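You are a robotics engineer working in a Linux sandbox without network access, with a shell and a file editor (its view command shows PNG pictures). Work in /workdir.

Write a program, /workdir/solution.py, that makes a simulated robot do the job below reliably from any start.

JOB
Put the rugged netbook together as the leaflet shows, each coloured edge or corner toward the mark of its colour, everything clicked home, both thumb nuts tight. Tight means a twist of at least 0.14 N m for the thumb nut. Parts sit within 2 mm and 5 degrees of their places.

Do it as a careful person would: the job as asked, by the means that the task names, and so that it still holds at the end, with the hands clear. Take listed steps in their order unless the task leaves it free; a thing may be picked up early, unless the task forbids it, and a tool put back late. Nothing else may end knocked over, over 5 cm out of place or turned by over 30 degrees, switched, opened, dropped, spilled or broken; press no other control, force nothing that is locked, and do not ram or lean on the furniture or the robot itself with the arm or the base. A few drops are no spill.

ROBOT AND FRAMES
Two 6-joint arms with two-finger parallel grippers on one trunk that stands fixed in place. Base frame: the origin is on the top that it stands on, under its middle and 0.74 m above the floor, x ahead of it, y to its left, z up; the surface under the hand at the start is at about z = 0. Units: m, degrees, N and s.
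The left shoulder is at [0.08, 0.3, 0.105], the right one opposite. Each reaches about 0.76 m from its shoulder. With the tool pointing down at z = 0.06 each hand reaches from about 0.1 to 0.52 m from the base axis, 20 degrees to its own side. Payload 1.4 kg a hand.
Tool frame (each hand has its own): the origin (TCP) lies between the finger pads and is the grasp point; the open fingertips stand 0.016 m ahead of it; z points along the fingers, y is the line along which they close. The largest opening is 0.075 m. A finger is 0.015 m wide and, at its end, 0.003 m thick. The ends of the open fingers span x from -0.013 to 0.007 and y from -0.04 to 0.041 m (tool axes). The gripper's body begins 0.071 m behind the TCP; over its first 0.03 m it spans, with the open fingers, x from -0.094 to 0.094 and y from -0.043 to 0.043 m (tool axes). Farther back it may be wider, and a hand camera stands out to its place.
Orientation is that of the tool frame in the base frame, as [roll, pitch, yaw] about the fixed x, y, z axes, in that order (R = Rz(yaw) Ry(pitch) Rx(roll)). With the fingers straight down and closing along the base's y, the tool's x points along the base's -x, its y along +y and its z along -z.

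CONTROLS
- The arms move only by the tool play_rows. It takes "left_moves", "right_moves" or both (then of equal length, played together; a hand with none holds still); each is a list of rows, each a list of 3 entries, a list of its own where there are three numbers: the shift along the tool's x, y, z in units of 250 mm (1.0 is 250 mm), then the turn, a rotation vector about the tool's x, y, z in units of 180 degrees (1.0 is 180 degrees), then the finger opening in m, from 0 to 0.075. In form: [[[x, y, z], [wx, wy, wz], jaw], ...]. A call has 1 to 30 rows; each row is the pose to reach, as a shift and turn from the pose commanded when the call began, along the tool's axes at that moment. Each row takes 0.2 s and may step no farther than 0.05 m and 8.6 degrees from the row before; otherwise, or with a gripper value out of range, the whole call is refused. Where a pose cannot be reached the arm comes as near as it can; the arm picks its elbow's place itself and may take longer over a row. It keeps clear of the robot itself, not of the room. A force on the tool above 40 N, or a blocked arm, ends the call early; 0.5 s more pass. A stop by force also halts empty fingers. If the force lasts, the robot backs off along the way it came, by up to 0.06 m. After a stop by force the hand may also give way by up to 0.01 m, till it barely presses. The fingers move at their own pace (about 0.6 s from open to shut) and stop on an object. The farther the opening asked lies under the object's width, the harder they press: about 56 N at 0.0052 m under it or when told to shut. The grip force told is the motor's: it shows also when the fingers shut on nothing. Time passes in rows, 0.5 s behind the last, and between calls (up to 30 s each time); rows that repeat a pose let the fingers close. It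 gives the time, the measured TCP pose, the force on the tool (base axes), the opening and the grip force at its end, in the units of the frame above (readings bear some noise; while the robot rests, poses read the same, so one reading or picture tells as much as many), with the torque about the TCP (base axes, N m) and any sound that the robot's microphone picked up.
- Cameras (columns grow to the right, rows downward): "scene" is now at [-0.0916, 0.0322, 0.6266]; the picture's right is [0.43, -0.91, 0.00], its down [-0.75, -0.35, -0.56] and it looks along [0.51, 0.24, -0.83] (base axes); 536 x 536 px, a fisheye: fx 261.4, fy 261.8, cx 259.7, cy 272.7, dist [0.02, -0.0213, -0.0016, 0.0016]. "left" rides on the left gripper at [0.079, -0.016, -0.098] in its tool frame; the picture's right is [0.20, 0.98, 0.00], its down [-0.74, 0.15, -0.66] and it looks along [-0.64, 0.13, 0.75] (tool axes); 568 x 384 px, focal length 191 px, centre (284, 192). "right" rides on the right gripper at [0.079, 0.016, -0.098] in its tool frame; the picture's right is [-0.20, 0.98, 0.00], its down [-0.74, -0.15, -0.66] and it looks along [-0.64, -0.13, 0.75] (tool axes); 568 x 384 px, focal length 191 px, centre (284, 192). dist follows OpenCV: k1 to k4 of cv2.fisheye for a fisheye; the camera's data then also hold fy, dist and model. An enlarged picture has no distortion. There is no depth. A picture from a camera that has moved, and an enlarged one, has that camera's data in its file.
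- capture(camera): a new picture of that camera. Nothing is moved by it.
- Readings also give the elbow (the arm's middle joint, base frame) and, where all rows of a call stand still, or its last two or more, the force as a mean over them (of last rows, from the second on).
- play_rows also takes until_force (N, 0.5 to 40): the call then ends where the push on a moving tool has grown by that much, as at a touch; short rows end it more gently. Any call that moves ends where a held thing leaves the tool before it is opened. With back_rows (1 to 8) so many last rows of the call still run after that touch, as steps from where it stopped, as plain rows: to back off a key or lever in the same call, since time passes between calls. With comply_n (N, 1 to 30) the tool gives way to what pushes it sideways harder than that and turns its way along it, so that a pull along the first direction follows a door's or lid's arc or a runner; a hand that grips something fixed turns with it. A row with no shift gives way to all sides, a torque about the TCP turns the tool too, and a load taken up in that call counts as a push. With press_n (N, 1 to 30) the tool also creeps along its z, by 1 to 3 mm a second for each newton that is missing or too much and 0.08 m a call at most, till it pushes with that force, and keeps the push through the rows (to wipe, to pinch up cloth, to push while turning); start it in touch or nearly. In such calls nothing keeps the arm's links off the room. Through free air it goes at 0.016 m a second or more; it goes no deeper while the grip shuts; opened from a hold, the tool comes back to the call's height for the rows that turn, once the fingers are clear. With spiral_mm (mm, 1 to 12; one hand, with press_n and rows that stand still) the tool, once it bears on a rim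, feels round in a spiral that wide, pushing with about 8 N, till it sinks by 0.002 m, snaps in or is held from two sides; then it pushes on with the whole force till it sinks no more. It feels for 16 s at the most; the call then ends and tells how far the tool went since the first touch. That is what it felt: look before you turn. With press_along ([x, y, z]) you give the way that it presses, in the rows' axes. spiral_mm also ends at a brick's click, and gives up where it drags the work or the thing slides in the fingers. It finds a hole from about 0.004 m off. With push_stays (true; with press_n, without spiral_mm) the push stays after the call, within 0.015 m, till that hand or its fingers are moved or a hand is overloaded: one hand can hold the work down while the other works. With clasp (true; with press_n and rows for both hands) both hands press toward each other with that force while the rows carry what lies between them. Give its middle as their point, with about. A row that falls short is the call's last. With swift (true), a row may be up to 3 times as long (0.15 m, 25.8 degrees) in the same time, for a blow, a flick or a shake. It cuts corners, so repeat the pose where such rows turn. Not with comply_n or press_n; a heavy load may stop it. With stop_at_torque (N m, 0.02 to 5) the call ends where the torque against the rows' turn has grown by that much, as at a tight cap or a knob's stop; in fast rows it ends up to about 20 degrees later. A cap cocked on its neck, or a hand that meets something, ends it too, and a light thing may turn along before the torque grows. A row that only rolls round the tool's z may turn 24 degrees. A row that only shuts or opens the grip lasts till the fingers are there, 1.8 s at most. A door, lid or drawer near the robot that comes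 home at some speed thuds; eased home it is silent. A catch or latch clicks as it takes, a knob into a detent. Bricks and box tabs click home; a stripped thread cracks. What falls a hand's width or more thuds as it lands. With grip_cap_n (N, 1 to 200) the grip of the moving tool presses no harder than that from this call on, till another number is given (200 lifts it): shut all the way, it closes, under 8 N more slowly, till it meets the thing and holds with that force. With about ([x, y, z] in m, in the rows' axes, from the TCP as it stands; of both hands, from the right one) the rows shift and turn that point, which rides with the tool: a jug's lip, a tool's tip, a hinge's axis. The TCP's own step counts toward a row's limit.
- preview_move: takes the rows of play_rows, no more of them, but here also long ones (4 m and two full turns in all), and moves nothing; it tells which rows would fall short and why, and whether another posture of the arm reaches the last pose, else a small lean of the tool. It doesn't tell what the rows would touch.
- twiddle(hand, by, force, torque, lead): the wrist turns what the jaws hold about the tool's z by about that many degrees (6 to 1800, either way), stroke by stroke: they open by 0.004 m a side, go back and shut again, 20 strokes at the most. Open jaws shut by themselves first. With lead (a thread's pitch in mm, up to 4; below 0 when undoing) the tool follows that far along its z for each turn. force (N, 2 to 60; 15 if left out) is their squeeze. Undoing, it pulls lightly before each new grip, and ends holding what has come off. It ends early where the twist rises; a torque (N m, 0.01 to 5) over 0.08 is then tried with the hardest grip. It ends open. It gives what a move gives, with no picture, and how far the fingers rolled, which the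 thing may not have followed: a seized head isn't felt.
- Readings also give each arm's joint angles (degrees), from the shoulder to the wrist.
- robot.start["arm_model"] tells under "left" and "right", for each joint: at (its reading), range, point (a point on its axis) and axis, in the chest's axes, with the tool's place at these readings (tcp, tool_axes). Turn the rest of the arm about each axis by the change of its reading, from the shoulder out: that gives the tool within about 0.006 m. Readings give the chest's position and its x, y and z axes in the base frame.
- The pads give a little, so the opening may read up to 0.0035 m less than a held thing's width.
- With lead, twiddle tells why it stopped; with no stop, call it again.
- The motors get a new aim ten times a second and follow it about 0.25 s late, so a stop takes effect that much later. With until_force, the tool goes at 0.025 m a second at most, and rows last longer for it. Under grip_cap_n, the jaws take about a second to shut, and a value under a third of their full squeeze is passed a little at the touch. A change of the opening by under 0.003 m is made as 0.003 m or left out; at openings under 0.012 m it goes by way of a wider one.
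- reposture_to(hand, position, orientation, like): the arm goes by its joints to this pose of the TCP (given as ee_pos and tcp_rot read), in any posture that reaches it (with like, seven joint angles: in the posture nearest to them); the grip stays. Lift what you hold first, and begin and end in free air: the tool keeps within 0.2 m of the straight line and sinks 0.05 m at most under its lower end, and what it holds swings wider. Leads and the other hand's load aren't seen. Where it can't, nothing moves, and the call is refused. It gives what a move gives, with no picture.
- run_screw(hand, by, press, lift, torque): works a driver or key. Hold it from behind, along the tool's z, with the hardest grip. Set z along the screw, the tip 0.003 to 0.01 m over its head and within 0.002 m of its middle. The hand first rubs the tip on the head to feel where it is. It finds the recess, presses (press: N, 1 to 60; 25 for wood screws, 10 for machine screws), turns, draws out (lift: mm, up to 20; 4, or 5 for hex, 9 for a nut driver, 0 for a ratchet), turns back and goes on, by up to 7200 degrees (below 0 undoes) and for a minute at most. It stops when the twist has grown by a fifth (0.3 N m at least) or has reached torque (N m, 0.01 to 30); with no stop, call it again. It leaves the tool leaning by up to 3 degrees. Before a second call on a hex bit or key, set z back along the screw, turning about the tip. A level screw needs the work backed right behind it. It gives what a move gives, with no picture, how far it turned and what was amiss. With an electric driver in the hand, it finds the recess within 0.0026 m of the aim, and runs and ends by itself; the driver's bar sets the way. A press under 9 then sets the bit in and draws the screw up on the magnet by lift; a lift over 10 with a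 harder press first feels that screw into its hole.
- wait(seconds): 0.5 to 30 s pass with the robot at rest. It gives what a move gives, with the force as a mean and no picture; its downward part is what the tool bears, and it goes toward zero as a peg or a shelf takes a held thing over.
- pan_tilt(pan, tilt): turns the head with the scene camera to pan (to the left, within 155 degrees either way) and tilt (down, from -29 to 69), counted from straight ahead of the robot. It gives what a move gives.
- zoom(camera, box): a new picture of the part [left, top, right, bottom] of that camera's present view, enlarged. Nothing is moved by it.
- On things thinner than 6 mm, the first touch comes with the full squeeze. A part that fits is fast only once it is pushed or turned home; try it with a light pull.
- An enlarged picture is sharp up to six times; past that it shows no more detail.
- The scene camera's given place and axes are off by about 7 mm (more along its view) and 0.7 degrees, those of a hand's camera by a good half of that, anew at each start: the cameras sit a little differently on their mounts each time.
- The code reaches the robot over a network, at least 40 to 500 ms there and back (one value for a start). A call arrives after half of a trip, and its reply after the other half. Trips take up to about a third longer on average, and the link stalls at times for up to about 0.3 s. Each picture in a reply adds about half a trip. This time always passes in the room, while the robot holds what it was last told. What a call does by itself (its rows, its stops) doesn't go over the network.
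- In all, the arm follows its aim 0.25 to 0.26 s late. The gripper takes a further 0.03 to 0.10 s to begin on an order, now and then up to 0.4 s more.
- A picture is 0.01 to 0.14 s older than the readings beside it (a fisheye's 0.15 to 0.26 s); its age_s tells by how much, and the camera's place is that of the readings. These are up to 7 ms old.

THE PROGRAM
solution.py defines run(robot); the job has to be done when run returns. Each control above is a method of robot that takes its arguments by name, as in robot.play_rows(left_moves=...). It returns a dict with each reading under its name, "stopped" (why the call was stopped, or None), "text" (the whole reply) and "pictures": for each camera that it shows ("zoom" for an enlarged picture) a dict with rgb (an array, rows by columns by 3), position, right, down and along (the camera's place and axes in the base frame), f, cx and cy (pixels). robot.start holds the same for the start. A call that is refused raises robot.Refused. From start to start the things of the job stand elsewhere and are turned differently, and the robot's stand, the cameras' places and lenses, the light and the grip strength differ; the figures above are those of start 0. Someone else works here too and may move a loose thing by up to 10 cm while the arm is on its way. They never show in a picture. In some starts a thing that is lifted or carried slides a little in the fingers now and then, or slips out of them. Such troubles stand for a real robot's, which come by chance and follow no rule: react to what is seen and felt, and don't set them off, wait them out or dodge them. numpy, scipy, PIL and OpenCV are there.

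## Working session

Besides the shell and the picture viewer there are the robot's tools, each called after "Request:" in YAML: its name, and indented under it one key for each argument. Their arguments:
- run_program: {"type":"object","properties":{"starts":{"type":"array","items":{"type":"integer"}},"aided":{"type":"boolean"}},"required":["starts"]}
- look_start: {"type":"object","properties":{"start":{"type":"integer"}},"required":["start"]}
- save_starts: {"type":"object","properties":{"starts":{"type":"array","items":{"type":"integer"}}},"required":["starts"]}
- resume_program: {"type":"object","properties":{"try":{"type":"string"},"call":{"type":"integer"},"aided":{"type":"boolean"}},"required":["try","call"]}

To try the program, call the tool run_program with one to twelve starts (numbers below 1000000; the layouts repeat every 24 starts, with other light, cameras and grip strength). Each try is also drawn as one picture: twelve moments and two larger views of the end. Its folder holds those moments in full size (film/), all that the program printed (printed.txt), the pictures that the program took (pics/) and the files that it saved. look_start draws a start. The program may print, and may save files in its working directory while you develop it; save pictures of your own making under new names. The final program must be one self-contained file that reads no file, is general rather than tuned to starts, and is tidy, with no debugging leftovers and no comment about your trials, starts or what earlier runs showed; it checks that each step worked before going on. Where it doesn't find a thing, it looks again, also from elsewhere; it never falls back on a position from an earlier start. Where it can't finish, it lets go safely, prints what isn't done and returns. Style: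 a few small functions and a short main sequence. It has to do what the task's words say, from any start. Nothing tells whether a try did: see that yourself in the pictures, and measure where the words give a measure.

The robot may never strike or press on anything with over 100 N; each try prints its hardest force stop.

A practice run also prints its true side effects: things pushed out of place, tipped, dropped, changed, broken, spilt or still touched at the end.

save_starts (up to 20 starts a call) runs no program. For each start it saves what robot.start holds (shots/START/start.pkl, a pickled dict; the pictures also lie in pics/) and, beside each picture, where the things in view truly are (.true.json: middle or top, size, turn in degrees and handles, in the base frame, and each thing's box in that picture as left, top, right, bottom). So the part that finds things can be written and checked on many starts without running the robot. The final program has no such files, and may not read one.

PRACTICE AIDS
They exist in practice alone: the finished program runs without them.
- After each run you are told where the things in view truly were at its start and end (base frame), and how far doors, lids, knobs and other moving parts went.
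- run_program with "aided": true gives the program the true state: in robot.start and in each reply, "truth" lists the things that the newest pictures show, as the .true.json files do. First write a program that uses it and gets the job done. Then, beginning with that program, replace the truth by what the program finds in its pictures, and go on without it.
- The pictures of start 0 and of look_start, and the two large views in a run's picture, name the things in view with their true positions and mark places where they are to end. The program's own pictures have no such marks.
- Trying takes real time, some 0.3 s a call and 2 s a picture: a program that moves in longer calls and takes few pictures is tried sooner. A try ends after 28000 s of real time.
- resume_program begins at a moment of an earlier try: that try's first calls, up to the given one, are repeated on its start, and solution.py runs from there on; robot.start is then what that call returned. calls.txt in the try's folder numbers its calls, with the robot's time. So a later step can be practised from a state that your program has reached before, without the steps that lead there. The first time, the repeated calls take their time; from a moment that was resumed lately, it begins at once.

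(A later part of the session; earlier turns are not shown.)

```bash
cd /workdir/dev; cat work.py
```

```text
from survey import *


# ---------------------------------------------------------------- looking closely

def spin(kind):
    """Whether a turn of such a part about its upright shows; as a factor for the doubt about that turn."""
    return 0.001 if KINDS[kind].turns > 2 else 1


def measure(view, part, guess, doubt, others):
    """Fits the part near the guess or else askew; returns its place and the share of its edges that were seen."""
    place, share, _ = best_fit(view, part.shape, guess, doubt, others, (3, 2, 1, 0.6), 6)
    if share < 0.85:
        tilt = min(12, 0.45 / np.abs(part.shape.corners).max())
        doubt = spread((6, 6, 4), (tilt, tilt, 1.5 * tilt * spin(part.kind)))
        askew = best_fit(view, part.shape, guess @ flat(z=0.003), doubt, others, (5, 3, 2, 1, 0.6), 40 if share < 0.7 else 15)
        log('askew', share, askew[1], between(guess, askew[0]) * U)
        place, share, _ = askew if askew[1] > share + 0.15 else (place, share, _)
    return view.place @ place, share


def locate(job, arm, part, radius):
    """Finds a part on the bench within radius of where it is thought to lie; returns the share of its edges seen."""
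    view = arm.look(apply(part.place, part.shape.corners), radius + 0.008)
    guess, turns, tilt = inv(view.place) @ part.place, KINDS[part.kind].turns, 5 if part.kind == 'heat sink' else 0.7
    alike = 1
    if radius:
        yaws = [0] if turns > 2 else range(-12, 13, 4) if radius < 0.05 else range(0, 360 // turns, 6)
        alike, guess = search(view, part.shape, guess, radius, yaws, seen_from(view, job.screens(part.kind)))
        log('search', part.kind, radius, float(alike))
        if alike < 0.35:
            show('nofind', view, [(part.shape, guess)])
            return 0
    place, share = measure(view, part, guess, spread((6, 6, 5), (tilt, tilt, 4 * spin(part.kind))), view.blind)
    log('locate', part.kind, share, between(part.place, place) * U, place[:3, 3] * 1e3)
    log('TRUE', part.kind, place)
    show('locate', view, [(part.shape, inv(view.place) @ place)])
    if share < (0.45 if alike > 0.6 else 0.75):
        return 0
    part.place = place
    return share


def rummage(job, view, kind, target, radius):
    """Looks near the target for a part that may lie askew on other things; returns it with a rating."""
    shape, turns, found = SHAPES[kind], KINDS[kind].turns, []
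    others = seen_from(view, [*job.furniture, *job.things()])
    for height in (0, 0.012, BOARD_HEIGHT + 0.004, BOARD_HEIGHT + 0.017):
        guess = inv(view.place) @ flat(*target[:2], height)
        _, guess = search(view, shape, guess, radius, range(0, 360 // turns if turns < 3 else 1, 6), others, True)
        place, share = measure(view, Part(kind, guess), guess, spread((6, 6, 6), (5, 5, 5 * spin(kind))), others)
        alike, _ = search(view, shape, inv(view.place) @ place, 2 * MM, [0], others)
        log('rummage', kind, height, float(alike), share, place[:3, 3] * 1e3, yaw_of(place), np.degrees(np.arccos(place[2, 2])))
        found.append(((alike + share / 2) * (alike > 0.4 and share > 0.5), Part(kind, place)))
    return max(found, key=lambda pair: pair[0])


def register(job, arm, view, doubt):
    """Corrects the arm's idea of where its hand is by what the view shows of the netbook."""
    guess = inv(view.place) @ job.netbook
    others = seen_from(view, [(part.shape, part.place) for part in job.loose if part is arm.held or job.in_netbook(part)])
    place, share, _ = fit(view, job.built, guess, spread(doubt, doubt / 6), others, (doubt + 2, doubt / 2 + 1.5, 1.5, 1))
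    log('register', share, between(guess, place) * U)
    if share < (0.5 if doubt > 3 else 0.25):
        show('noreg', view, [(job.built, place)])
        raise Mishap("the netbook isn't seen where it stood")
    arm.drift = job.netbook @ inv(view.place @ place) @ arm.drift
    view.place = arm.hand() @ arm.mount


def regauge(job, arm, view, reach):
    """Measures how the held part sits between the fingers, where it may have slid."""
    part, closing, guess = arm.held, np.abs(arm.grasp[:3, 1]) > 0.7, inv(arm.grasp @ arm.mount)
    others, share = seen_from(view, [(job.built, job.netbook)]), -1
    for shift, pivot, tries in ((max(reach / 2, 1.5), reach, 8), (5, 8, 30)):
        doubt = spread(np.where(closing, 0.3, shift), np.where(closing, pivot, shift / 8) * [1, 1, spin(part.kind)])
        if share < 0.6:
            found = best_fit(view, part.shape, guess, doubt, others, (min(pivot, 5), min(0.6 * pivot, 3), 1, 0.6, 0.6), tries, 0.7)
            log('regauge', found[1], between(guess, found[0]) * U)
            place, share = found[:2] if found[1] > share + 0.08 else (place, share)
    show('held', view, [(part.shape, place), (job.built, inv(view.place) @ job.netbook)])
    if share < 0.35:
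        raise Mishap(f"the {part.kind} isn't seen between the fingers")
    arm.grasp, part.place = inv(arm.mount @ place), view.place @ place
    log('TRUE', part.kind, part.place)


def sight_load(job, arm, doubt):
    """Looks at the netbook and at the part that the hand holds over it."""
    arm.held.place = arm.hand() @ inv(arm.grasp)
    view = arm.look(apply(arm.held.place, arm.held.shape.corners), 0.2 if doubt > 3 else 0.04)
    register(job, arm, view, doubt)
    regauge(job, arm, view, max(doubt, 2))


def inspect(job, arm, part, doubt=2):
    """Measures where a part lies in the netbook."""
    view = arm.look(apply(part.place, part.shape.corners), 0.2 if doubt > 3 else 0.04)
    register(job, arm, view, doubt)
    place, share = measure(view, part, inv(view.place) @ part.place, spread((3, 3, 2), (2, 2, 4 * spin(part.kind))),
                           seen_from(view, [(job.built, job.netbook)]))
    log('inspect', part.kind, share, between(part.place, place) * U)
    log('TRUE', part.kind, place)
    show('inspect', view, [(part.shape, inv(view.place) @ place), (job.built, inv(view.place) @ job.netbook)])
    if share < 0.4:
        job.lose(part)
        raise Mishap(f"the {part.kind} isn't seen where it was put")
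    part.place = place


def misfit(kind, goal, place):
    """How far the part's guides lie to the side of the goal and how far above it, and the part's tilt."""
    off, lever, turns = between(goal, place), KINDS[kind].lever * MM, KINDS[kind].turns
    twist = (off[5] + np.pi / turns) % (2 * np.pi / turns) - np.pi / turns
    tilt = np.linalg.norm((inv(goal) @ place)[:2, 2])
    log('misfit', off * U)
    return np.linalg.norm(off[:2]) + lever * abs(twist) / 2, off[2] + lever * tilt / 2, tilt


# ---------------------------------------------------------------- taking parts and putting them down

def settle(arm, goal, rise, tolerance, lever):
    """Corrects the posture until the shoulder alone would lower the hand to the goal; returns how far it was off."""
    errors = []
    for attempt in range(20):
        landing = arm.swung(arm.angles, goal[2, 3])
        miss = np.r_[goal[:3, 3] - arm.hand(landing)[:3, 3], turn_of(goal @ inv(arm.hand(landing)))]
        error = np.linalg.norm(miss[:2]) + abs(miss[5]) * lever * MM
        above, tilt = arm.hand()[2, 3] - goal[2, 3], np.degrees(np.linalg.norm(miss[3:5]))
        errors.append(error + max(above - 2 * rise, 0))
        log('align', attempt, miss * U, 'above', above * 1e3)
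        posed = tilt < 1.5 + attempt / 10 and -4 * MM < above - rise < 5 * MM
        if posed and error < tolerance * (1 + attempt / 8):
            return errors[0]
        if attempt % 5 == 4 and min(errors[-3:]) > 1.5 * MM:  # it may be caught on something
            rise += 4 * MM
            arm.rise(rise - above + 4 * MM, rests=3)
        elif posed and error < 5 * MM:
            steps = np.linalg.solve(arm.chain.jacobian(landing)[np.ix_([2, 0, 1, 5], [1, 3, 4, 5])], miss[[2, 0, 1, 5]])
            arm.adjust([arm.angles + np.r_[0, 0, 0, steps[1:]]])
        else:
            arm.adjust(arm.straight(arm.angles, arm.swung(arm.reach(goal), goal[2, 3] + rise), 0.008))
    raise Mishap(f"the {arm.side} hand doesn't settle")


def descend(arm, height):
    """Lowers the hand to about this height, the last bit in small steps, unless something is in the way."""
    arm.lower(height + 2 * MM)
    for _ in range(6):
        if arm.hand()[2, 3] > height + 0.5 * MM:
            remaining = arm.swung(arm.angles, height) - arm.angles
            arm.send([arm.command + np.clip(0.7 * remaining, 0.0015, 0.005) * [0, 1, 0, 0, 0, 0]])


def take(job, arm, part, hold):
    """From above the part, brings the fingers round it and shuts them."""
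    goal, top = part.place @ hold.grasp, part.shape.corners[:, 2].max() - hold.grasp[2, 3]
    rise = max(top + 5 * MM, 8 * MM, BOARD_HEIGHT * job.in_netbook(part) + 0.018 - goal[2, 3])
    arm.jaw = min(widest(goal, hold.width + hold.slack, job.things(part)), WIDE)
    arm.adjust(arm.line(flat(z=rise + 2 * MM) @ goal))
    settle(arm, goal, rise, 1.2 * MM, hold.width / MM / 2)
    arm.lower(goal[2, 3] + MM)
    arm.trim(goal[2, 3])
    arm.grip(0.0)
    slip = between(hold.grasp, inv(part.place) @ arm.hand())
    log('gripped', slip * U, arm.width * 1e3, hold.width * 1e3, arm.reply[arm.side + '_grip_force'])
    if arm.width < 3 * MM and not job.in_netbook(part):
        job.lose(part)
    if not -5 * MM < arm.width - hold.width < 1.5 * MM + hold.slack or slip[2] > min(0.7 * top, 4 * MM):
        raise Mishap(f"the fingers didn't close on the {part.kind} as they should")
    arm.held, arm.hold, arm.grasp = part, hold._replace(hand=arm.hand()), nudge(hold.grasp, slip * [1, 0, 1, 0, 1, 0])


def lift(job, arm):
    """Raises the held part, with a pull that stays light if the part is stuck in the netbook."""
    part, before = arm.held, arm.hand()
    arm.rise(0.02, rests=3)
    if job.in_netbook(part) and arm.hand()[2, 3] < before[2, 3] + 0.005:
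        arm.follow(arm.line(before))
        release(job, arm)
        part.seated = arm.clicked = True
        raise Mishap(f'the {part.kind} is fast already')


def strayed(hold, part):
    """How far the part lies from where the hold was planned for, with its turn counted in."""
    return np.linalg.norm(between(hold.hand @ inv(hold.grasp), part.place) * [1, 1, 1, 0.15, 0.15, 0.07])


def approach(job, arm, part, hold):
    """From above the hold, finds the part on the bench, if need be from higher up; returns whether it was seen."""
    share = locate(job, arm, part, 0.025)
    if not share or strayed(hold, part) > 0.02:
        arm.rise(0.05, rests=3)
        if not (locate(job, arm, part, 0.12) or share):
            return False
        share, job.loose = 0, [other for other in job.loose if other is part or other.kind != part.kind
                               or np.linalg.norm(between(other.place, part.place)[:2]) > 0.015]
    if strayed(hold, part) < 0.02 and (share < 0.8 or strayed(hold, part) > 0.008):
        arm.adjust(arm.line(flat(z=0.025) @ part.place @ hold.grasp))
        locate(job, arm, part, 0)
    return True


def pick(job, part, hold):
    """Goes to the part and takes it; returns False if it lies otherwise now, so that a new plan is needed."""
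    arm = job.use(hold.arm)
    arm.jaw, arm.drift, part.place = min(hold.width + hold.slack + 0.024, WIDE), np.eye(4), hold.hand @ inv(hold.grasp)
    arm.travel(arm.reach(flat(z=0.035) @ hold.hand))
    if job.in_netbook(part):
        inspect(job, arm, part, 5)
    elif not approach(job, arm, part, hold):
        job.lose(part)
        return False
    if strayed(hold, part) > 0.02:
        return False
    take(job, arm, part, hold)
    lift(job, arm)
    return True


def release(job, arm):
    """Opens the fingers as far as there is room, and rises."""
    part, arm.held = arm.held, None
    part.place = arm.hand() @ inv(arm.grasp)
    arm.grip(widest(arm.hand(), arm.width + 1.2 * MM, job.things(part)))
    arm.rise(part.shape.corners[:, 2].max() - arm.grasp[2, 3] + 0.012, rests=3)


def lay_down(job, arm, hand):
    """Puts the held part down on the bench, with the hand in this pose."""
    part, arm.drift = arm.held, np.eye(4)
    arm.travel(arm.reach(flat(z=0.014) @ hand))
    with suppress(Mishap):
        settle(arm, hand, 0.01, 1.5 * MM, 0)
    descend(arm, hand[2, 3] - 0.004)
    log('laid', between(hand, arm.hand()) * U)
    release(job, arm)
    part.place = flat(*part.place[:2, 3], (hand @ inv(arm.hold.grasp))[2, 3], yaw_of(part.place))


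# ---------------------------------------------------------------- setting parts into the netbook

FIRM = (10, 15, 20, 25, 30, 35)

# The battery goes into its tight bay one end first, bears on the wall there and lets the other end down. These are its
# shifts (mm) and tilts (degrees) from where it would lie level with the rim, each with the push that it is given (N).
TIPPING = [(pose(np.array(shift) * MM, turn([0, np.radians(tilt), 0])), np.array(push)) for *shift, tilt, push in [
    (-5, 2.5, 7, 4, (0, 0, 0)), (-5, 2.5, -2, 4, (0, 0, 0)), (1, 2.5, -2, 3.5, (2, 0, 0)), (1, 2.5, -5, 1.5, (3, 0, 0)),
    (1, 2.5, -9, 0, (3, 0, 0)), (0, 0, -10, 0, (0, -1.5, 0))]]


def wiggle(arm):
    """Shakes the wrist a little, to help a part that rests on the edge of its guides to slide in."""
    ways = np.array([[1, 0, 1], [0, 1, -1], [-1, 0, 1], [0, -1, -1], [0.5, 0, 0.5], [0, 0.5, 0], [0, 0, 0]])
    arm.send([arm.command + np.r_[0, 0, 0, way * (arm.play[3:] + 0.02)] for way in ways for _ in range(2)], rests=1)


def enter(arm, level, depth):
    """Lowers the held part into its guides, which begin so far above the hand's level at their bottom."""
    def above():
        return arm.hand()[2, 3] - level

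    descend(arm, level + max(depth - 4 * MM, -0.5 * MM))
    log('touch', above() * 1e3, 'depth', depth * 1e3)
    if above() > max(depth - 2 * MM, 2.5 * MM):
        wiggle(arm)
        log('wiggled', above() * 1e3)
    if 2 * MM < above() < depth - 1.5 * MM:
        arm.rise(-above() - 2 * MM, rests=3)
        log('sunk', above() * 1e3)
    if above() > 1.5 * MM:
        arm.press(6)
        log('eased', above() * 1e3)


def stop_for(job, arm, goal):
    """The pose above the goal in which the held part stops, on its catch or as the fingers can't go lower."""
    for height in np.arange(KINDS[arm.held.kind].proud, 20, 0.5) * MM:
        if finger_gap(flat(z=height) @ goal @ arm.grasp, arm.width + 1.2 * MM, job.things(arm.held)) > 0:
            break
    return flat(z=height) @ goal


def aim_at(job, arm, place, tolerance):
    """Brings the held part over this place, looking again after each correction."""
    for look in range(4):
        sight_load(job, arm, 1.5 if look else 5)
        if settle(arm, place @ arm.grasp, 0.008, tolerance, KINDS[arm.held.kind].lever) < 2.5 * MM and look:
            return


def insert(job, seat, hold):
    """Carries the held part to its seat and sets it in, trying again till it clicks or is seen within its guides."""
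    arm, goal, kind, allowance = hold.arm, hold.hand @ inv(hold.grasp), KINDS[seat.kind], np.eye(4)
    entry = flat(z=job.netbook[2, 3] + seat.entry - goal[2, 3]) @ goal
    (first, _), *later = [(entry @ step, push) for step, push in TIPPING] if seat.kind == 'battery' else [(entry, 0)]
    arm.travel(arm.reach(flat(z=0.02) @ first @ arm.grasp))
    for attempt in range(3 if later else 6):
        aim_at(job, arm, allowance @ first, (1.5 if later else 0.6) * MM)
        stop = stop_for(job, arm, goal)
        depth = entry[2, 3] - stop[2, 3]
        if depth < -4.5 * MM:
            raise Mishap(f'the {seat.kind} is held too low')
        for place, push in later:
            arm.bear(arm.angles, goal[:3, :3] @ push)
            arm.follow(arm.line(place @ arm.grasp))
            log('tipped', between(entry, arm.hand() @ inv(arm.grasp)) * U, arm.reply.get(arm.side + '_mean force'))
            arm.bear(arm.angles)
        enter(arm, (stop @ arm.grasp)[2, 3], depth)
        if job.clicked():
            return
        sight_load(job, arm, 1.5)
        aside, above, tilt = misfit(seat.kind, stop, arm.held.place)
        log('SEATED', attempt, aside * 1e3, above * 1e3, depth * 1e3)
        inside = aside < 2.5 * MM and above < depth - 2 * MM and tilt * kind.lever < 4
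        resting = aside < (1.2 + attempt / 4) * MM and above < max(depth, 0) + 1.5 * MM
        if inside or resting and (seat.entry < 7 * MM or depth < 2 * MM):
            return
        # A part that rests on its guides is at a known height, so what the camera says beyond that is its error of depth.
        sight = arm.held.place[:3, 3] - (arm.hand() @ arm.mount)[:3, 3]
        error = np.clip(arm.held.place[2, 3] - entry[2, 3] + 0.5 * MM, -3 * MM, 3 * MM)
        allowance = flat(*sight[:2] / sight[2] * error * (attempt % 3 < 2 and not later))
        log('allowance', allowance[:2, 3] * 1e3)
        arm.rise(max(depth - above, 0) + 0.012, rests=3)
    raise Mishap(f"the {seat.kind} doesn't go into its seat")


def set_in(job, seat, hold):
    """Sets the held part into its seat and lets go."""
    part = hold.arm.held
    for arm in job.arms:
        arm.clicked = False
    insert(job, seat, hold)
    release(job, hold.arm)
    part.place, part.seated = flat(z=KINDS[seat.kind].proud * MM) @ hold.hand @ inv(hold.grasp), True


def hover(job, arm, part, hand):
    """Brings this arm's open hand to a pose over the part in the netbook, and measures where the part lies."""
    far = arm is not job.at_work or arm.hand()[2, 3] > 0.15 or np.abs(arm.reach(hand) - arm.angles).max() > 0.3
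    if far:
        job.use(arm).jaw, arm.drift = 0.04, np.eye(4)
        arm.travel(arm.reach(hand))
    inspect(job, arm, part, 5 if far else 2)


def push(arm, hand, rise, forces):
    """Presses with the shut fingertips where they would be in this pose, coming from that far above it."""
    arm.grip(0.0)
    settle(arm, hand, rise, 1.5 * MM, 0)
    arm.lower(hand[2, 3] - 2 * MM)
    before = arm.hand()[2, 3] - hand[2, 3]  #D
    arm.press(*forces)
    log('PUSHED', before * 1e3, between(hand, arm.hand()) * U, arm.clicked)
    arm.rise(0.012)
    arm.jaw = 0.04
    arm.rise(0.012, rests=3)


def pushing_hold(job, part, goal, used):
    """A strong posture with room for the shut fingertips on the middle of the seated part, unlike those used before."""
    def strain(hold):
        angles = hold.arm.solve(hold.hand)
        way = np.abs(angles - hold.arm.angles).max() if hold.arm is job.at_work else 2
        alike = sum(np.abs(hold.hand - other.hand).max() < 0.4 for other in used)
        return hold.strain + way + 3 * alike + max(35 - hold.arm.strength(angles), 0) / 2 * bool(KINDS[part.kind].proud)

    top = 1 - part.shape.cast(UP, np.array([[0, 0, -1], [5 * MM, 0, -1]]))[0].min()
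    return min((hold for yaw in range(0, 180, 15) for hold in holds(
        job.arms, 'fingertips', goal @ flat(z=top, yaw=yaw), job.things(part), 0).values()), key=strain)


def secure(job, seat, part):
    """Pushes on the middle of the part till it has clicked or, if it has no catch, is seen to lie flat in its seat."""
    kind, goal, used = KINDS[seat.kind], job.netbook @ seat.place, []
    for pushes in range(5):
        if job.clicked():
            return
        hold = pushing_hold(job, part, goal, used)
        log('push', hold.arm.side, hold.strain, hold.arm.strength(hold.arm.solve(hold.hand)), yaw_of(inv(goal) @ hold.hand))
        hover(job, hold.arm, part, flat(z=kind.proud * MM + 0.022) @ hold.hand)
        aside, above, tilt = misfit(seat.kind, goal, part.place)
        square = aside < 2.2 * MM and above < (kind.proud + 2.2) * MM and tilt < np.radians(3)
        log('CHECK', seat.kind, aside * 1e3, above * 1e3, np.degrees(tilt), square)
        if square and not kind.proud and (pushes or above < MM):
            return
        if aside > 3.5 * MM or tilt * kind.lever > 4 + kind.proud or pushes > 1 + 2 * square:
            break
        firm = bool(kind.proud and (square or pushes))
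        push(hold.arm, hold.hand, max(above, 0) + 0.008, FIRM if firm else FIRM[:1])
        used += [hold] * firm
    part.seated = False
    raise Mishap(f"the {seat.kind} doesn't lie in its seat")


# ---------------------------------------------------------------- the thumb nuts

TIGHT = 0.28  # N m as read, of which the joints' friction makes up about 0.07


def stroke_for(job, place):
    """The arm that can turn a nut at this place the farthest, and the hand's poses for that clockwise stroke."""
    hands, runs = np.array([place @ flat(z=2 * MM, yaw=-yaw) for yaw in range(0, 720, 7)]), []
    for arm in job.arms:
        angles = arm.solve(hands)
        clear = np.minimum(arm.chain.room(angles), arm.chain.room(arm.solve(flat(z=0.015) @ hands))) > 4
        clear[clear] = [arm.space(arm.balls(posture)) > 5 * MM for posture in angles[clear]]
        runs += [(arm, hands[first:last]) for first, last in np.flatnonzero(np.diff(np.r_[0, clear, 0])).reshape(-1, 2)]
    return max(runs, key=lambda run: len(run[1]))


def turn_nut(arm, hands, squeeze):
    """Gives a nut one stroke, piece by piece; returns whether the wrist felt it tight.

    The fingers slide on a tight nut, so their squeeze limits the twist.
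    """
    postures = arm.solve(hands)
    now = np.abs(postures[:, 5] - arm.angles[5]).argmin()
    arm.follow([*arm.solve(flat(z=2 * MM) @ hands[now::-1]), postures[0]], ease=True)
    arm.trim(hands[0, 2, 3])
    arm.grip(0.0, grip_cap_n=squeeze, rests=4)
    if not 0.016 < arm.width < 0.022:
        raise Mishap("the fingers didn't close on the nut")
    for piece in np.array_split(postures[1:], len(hands) // 7 + 1):
        arm.follow(piece, rests=1)
        twist = arm.reply[arm.side + '_torque'][2]
        log('TW', twist, arm.width * 1e3, arm.reply[arm.side + '_grip_force'], (arm.hand() - hands[0])[2, 3] * 1e3)
        if twist > TIGHT:
            break
    arm.grip(0.04, grip_cap_n=200)
    return twist > TIGHT


def tighten(job, seat, part):
    """Turns the nut down until it is felt to be tight in two strokes running, and is seen to be down."""
    goal, tight = job.netbook @ seat.place, False
    arm, hands = stroke_for(job, goal)
    log('STROKE', arm.side, 7 * (len(hands) - 1))
    hover(job, arm, part, flat(z=0.022) @ hands[0])
    for squeeze in (36, 36, 42, 48, 56):
        aside, height, _ = misfit('nut', goal, part.place)
        log('NUT', tight, aside * 1e3, height * 1e3)
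        if tight and height < 2 * MM:
            return
        if aside > 3 * MM:
            part.seated = False
            raise Mishap("the nut isn't on its stud")
        arm.jaw = 0.04
        tight = any(turn_nut(arm, hands, squeeze) and turn_nut(arm, hands, squeeze) for _ in range(230 // len(hands)))
        part.place = goal @ flat(z=0 if tight else max(height - 3.5 * MM, 0))
        arm.rise(0.02, rests=3)
        inspect(job, arm, part, 4)
    raise Mishap("the nut doesn't get tight")
```

```bash
cd /workdir/dev; cat main.py
```

```text
from work import *


# ---------------------------------------------------------------- planning the next move

def free_spots(job, part):
    """Places on the blue mat with room for the part, the most comfortable first."""
    things, found = [*job.screens(), (PINK_MAT, job.mat)], []
    outline, turns = part.shape.edges[::12, :3] * [1, 1, 0] + 2 * MM * UP, KINDS[part.kind].turns
    for x, y, yaw in product(np.arange(0.12, 0.5, 0.03), np.arange(-0.45, 0.6, 0.03), range(0, 360 // turns, 45)):
        spot, reaches = flat(x, y, 0, yaw), np.hypot(x - 0.06, y - np.array([0.3, -0.3]))
        if ball_gap(np.c_[apply(spot, outline), np.zeros(len(outline))], things) > 0.025:
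            found.append((np.abs(reaches - 0.3).min() + 0.5 * np.abs(reaches - 0.3).max(), spot))
    return [spot for _, spot in sorted(found, key=lambda pair: pair[0])]


def relay(job, part, starts, ends, hops=2):
    """The easiest move to a spot on the bench from which the part can go on, with the strain of both moves."""
    def holds_at(spot, among=None):
        return holds(job.arms, part.kind, spot, job.things(part), 8 * MM, among=among)

    options, spots = [], []
    for spot in free_spots(job, part):
        if second := easiest(holds_at(spot, ends), ends):
            spots.append(spot)
            if first := easiest(starts, holds_at(spot, starts)):
                options.append((max(first[0], second[0]) + 4, *first[1:]))
        if len(options) > 7 or len(spots) > 40:
            break
    if spots and not options and hops > 1:
        return relay(job, part, starts, holds_at(spots[0]), 1)
    return min(options, key=lambda option: option[0], default=None)


def manner(hold):
    return hold.arm.side, *hold.grasp[:2, 1].round(), *(hold.grasp[:2, 3] / 0.012).round()


def best_move(job, seat, part, awkward):
    """The easiest move for this part, as its strain and the holds at its start and its end; or None."""
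    spare, lift = (3 * MM, 2.3 * MM) if job.in_netbook(part) else (8 * MM, 0)
    starts = holds(job.arms, seat.kind, part.place, job.things(part), spare / (1 + awkward), lift, awkward=awkward)
    starts = {key: hold._replace(strain=hold.strain + 2 * job.tried.count(manner(hold))) for key, hold in starts.items()}
    ends = holds(job.arms, seat.kind, job.netbook @ seat.place, job.things(part), 3 * MM,
                 lift=(KINDS[seat.kind].proud + 2.3) * MM)
    move = easiest(starts, ends)
    log('direct', seat.kind, len(starts), len(ends), move and move[0])
    if (not move or move[0] > 12) and easiest(starts, starts):
        move = min(filter(None, [move, relay(job, part, starts, ends)]), key=lambda option: option[0], default=None)
    return move


def choose(job, seat):
    """The part to take for the seat and its holds at the start and the end, which may be a spot on the bench."""
    parts = [part for part in job.loose if part.kind == seat.kind]
    parts = [part for part in parts if job.in_netbook(part)] or parts
    for awkward in (False, True):
        if options := [(*move, part) for part in parts if (move := best_move(job, seat, part, awkward))]:
            return min(options, key=lambda option: option[0])[1:]
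    job.lose(parts[0])
    raise Mishap(f"no way is found to bring the {seat.kind} to its seat")


def bring(job, seat):
    """Moves a part one step toward the seat: into it, or to a spot on the bench."""
    start, end, part = choose(job, seat)
    log('=====', seat.kind, start.arm.side, start.width * 1e3, 'strain', start.strain, end.strain, 'lean', np.degrees(np.arccos(min(1, end.hand[2, 2]))))
    job.tried.append(manner(start))
    part.seated = np.linalg.norm(between(job.netbook @ seat.place, part.place)[:2]) < 4 * MM  # unless it can be taken
    if pick(job, part, start):
        part.place, part.seated = end.hand @ inv(end.grasp), False
        if job.in_netbook(part):
            set_in(job, seat, end)
        else:
            lay_down(job, end.arm, part.place @ end.arm.grasp)


def look_near(job, kind, target, radius):
    """Looks down on a spot with the nearer hand's camera, and takes note of a part that lies there."""
    for arm in sorted(job.arms, key=lambda arm: np.linalg.norm(arm.base[:3, 3] - target)):
        arm.jaw, arm.drift = WIDE, np.eye(4)
        if job.lacking(kind) > 0 and (angles := outlook(arm, target)) is not None:
            job.use(arm).travel(angles)
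            with suppress(Mishap):
                register(job, arm, arm.look(), 6)
            view = arm.look([target], radius + np.abs(SHAPES[kind].corners).max())
            rating, part = rummage(job, view, kind, target, radius)
            log('RUMMAGED', kind, rating, part.place[:3, 3] * 1e3, yaw_of(part.place), np.degrees(np.arccos(part.place[2, 2])))
            log('TRUE', kind, part.place)
            show('rummage', view, [(part.shape, inv(view.place) @ part.place)])
            if rating > 1.03:
                job.loose.append(part)


def look_for(job, kind):
    """Looks for a lacking part: where it was last seen, over the bench and in the netbook."""
    if job.last_seen is not None:
        look_near(job, kind, job.last_seen, 0.07)
    if job.lacking(kind) > 0:
        job.use(None)
        find_parts(job, [head_look(job, *tile) for tile in TILES])
    for x in (-0.08, 0.08) if job.last_seen is not None else ():
        look_near(job, kind, apply(job.netbook, [x, 0.02, 0]), 0.1)
    sweep(job)
    if not any(part.kind == kind for part in job.loose):
        raise Mishap(f'no {kind} is seen')


def fill(job, seat):
    """Puts a part into the seat and makes it fast."""
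    for _ in range(8):
        for part in [part for part in job.loose if part.seated]:
            (tighten if seat.kind == 'nut' else secure)(job, seat, part)
            return job.finish(seat, part)
        if job.lacking(seat.kind) > 0:
            look_for(job, seat.kind)
        bring(job, seat)
    raise Mishap(f"the {seat.kind} gets no nearer to its seat")


def put_back(job, arm):
    """Lays the held part on its pedestal if it came from one, else on a free spot within easy reach."""
    part, hold = arm.held, arm.hold
    perched = 8 * MM < (hold.hand @ inv(hold.grasp))[2, 3] < 0.02 and KINDS[part.kind].perch > 8
    arm.drift = np.eye(4)
    ends = [end for spot in ([] if perched else free_spots(job, part)[:200])
            for end in holds([arm], part.kind, spot, job.things(part), 8 * MM, among={(arm.side, hold.number)}).values()]
    end = min(ends, key=lambda end: round(end.strain), default=None)
    lay_down(job, arm, end.hand @ inv(end.grasp) @ arm.grasp if end else hold.hand)


def let_go(job):
    """Puts back what a hand still holds, frees the fingers and parks the arms."""
    for arm in job.arms:
        if part := arm.held:
            part.place = arm.hand() @ inv(arm.grasp)
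            arm.rise(0.02, rests=5)
        if part and arm.width > 4 * MM:
            put_back(job, arm)
        elif part:
            arm.held = None
            job.lose(part)
        elif arm.hand()[2, 3] < CRUISE:
            arm.grip(arm.width + 0.008, grip_cap_n=200)
            arm.rise(0.03)
    job.use(None)


def recover(job):
    """Clears the hands after a mishap, and looks whether the netbook has been moved."""
    let_go(job)
    before = job.netbook
    with suppress(Mishap):
        find_netbook(job, 0.12)
    log('netbook', between(before, job.netbook) * U)
    if np.abs(between(before, job.netbook) * [1, 1, 1, 0, 0, 0.15]).max() < 5 * MM:
        job.netbook = before


def persist(job, tries, step, *arguments):
    """Runs a step, clearing up and beginning anew each time that it goes wrong; returns whether it worked."""
    for attempt in range(tries):
        try:
            if attempt:
                recover(job)
            step(job, *arguments)
            return True
        except Exception as trouble:
            print(trouble)
            log('MISHAP', trouble if isinstance(trouble, Mishap) else __import__('traceback').format_exc())
    return False


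def prepare(job):
    """Calibrates the cameras and the arms, and finds the netbook, the furniture and the parts."""
    for arm in job.arms:
        find_fingers(arm)
    job.use(None)
    job.netbook = flat(0.29, 0.12, BOARD_HEIGHT, -90)
    find_netbook(job, 0.16)
    view, seen = head_sighting(job, 0.03, range(-4, 5, 2))
    views = [head_look(job, *tile) for tile in TILES]
    find_furniture(job, views)
    calibrate(job)
    job.head = inv(view.told) @ job.netbook @ inv(seen)
    log('head', between(np.eye(4), job.head) * U)
    for tile in views:
        tile.place = tile.told @ job.head
    find_furniture(job, views)
    find_parts(job, views)
    log('views', views)
    sweep(job)
    log('PREPARED', [(kind, job.lacking(kind)) for kind in SHAPES if job.lacking(kind)])


def run(robot):
    job = Job(robot)
    if persist(job, 3, prepare):
        while job.todo and persist(job, 10, fill, job.todo[0]):
            pass
    persist(job, 3, let_go)
    log('END', len(job.todo))
    print('Not fitted: ' + ', '.join(seat.kind for seat in job.todo) if job.todo else 'The netbook is put together.')
```

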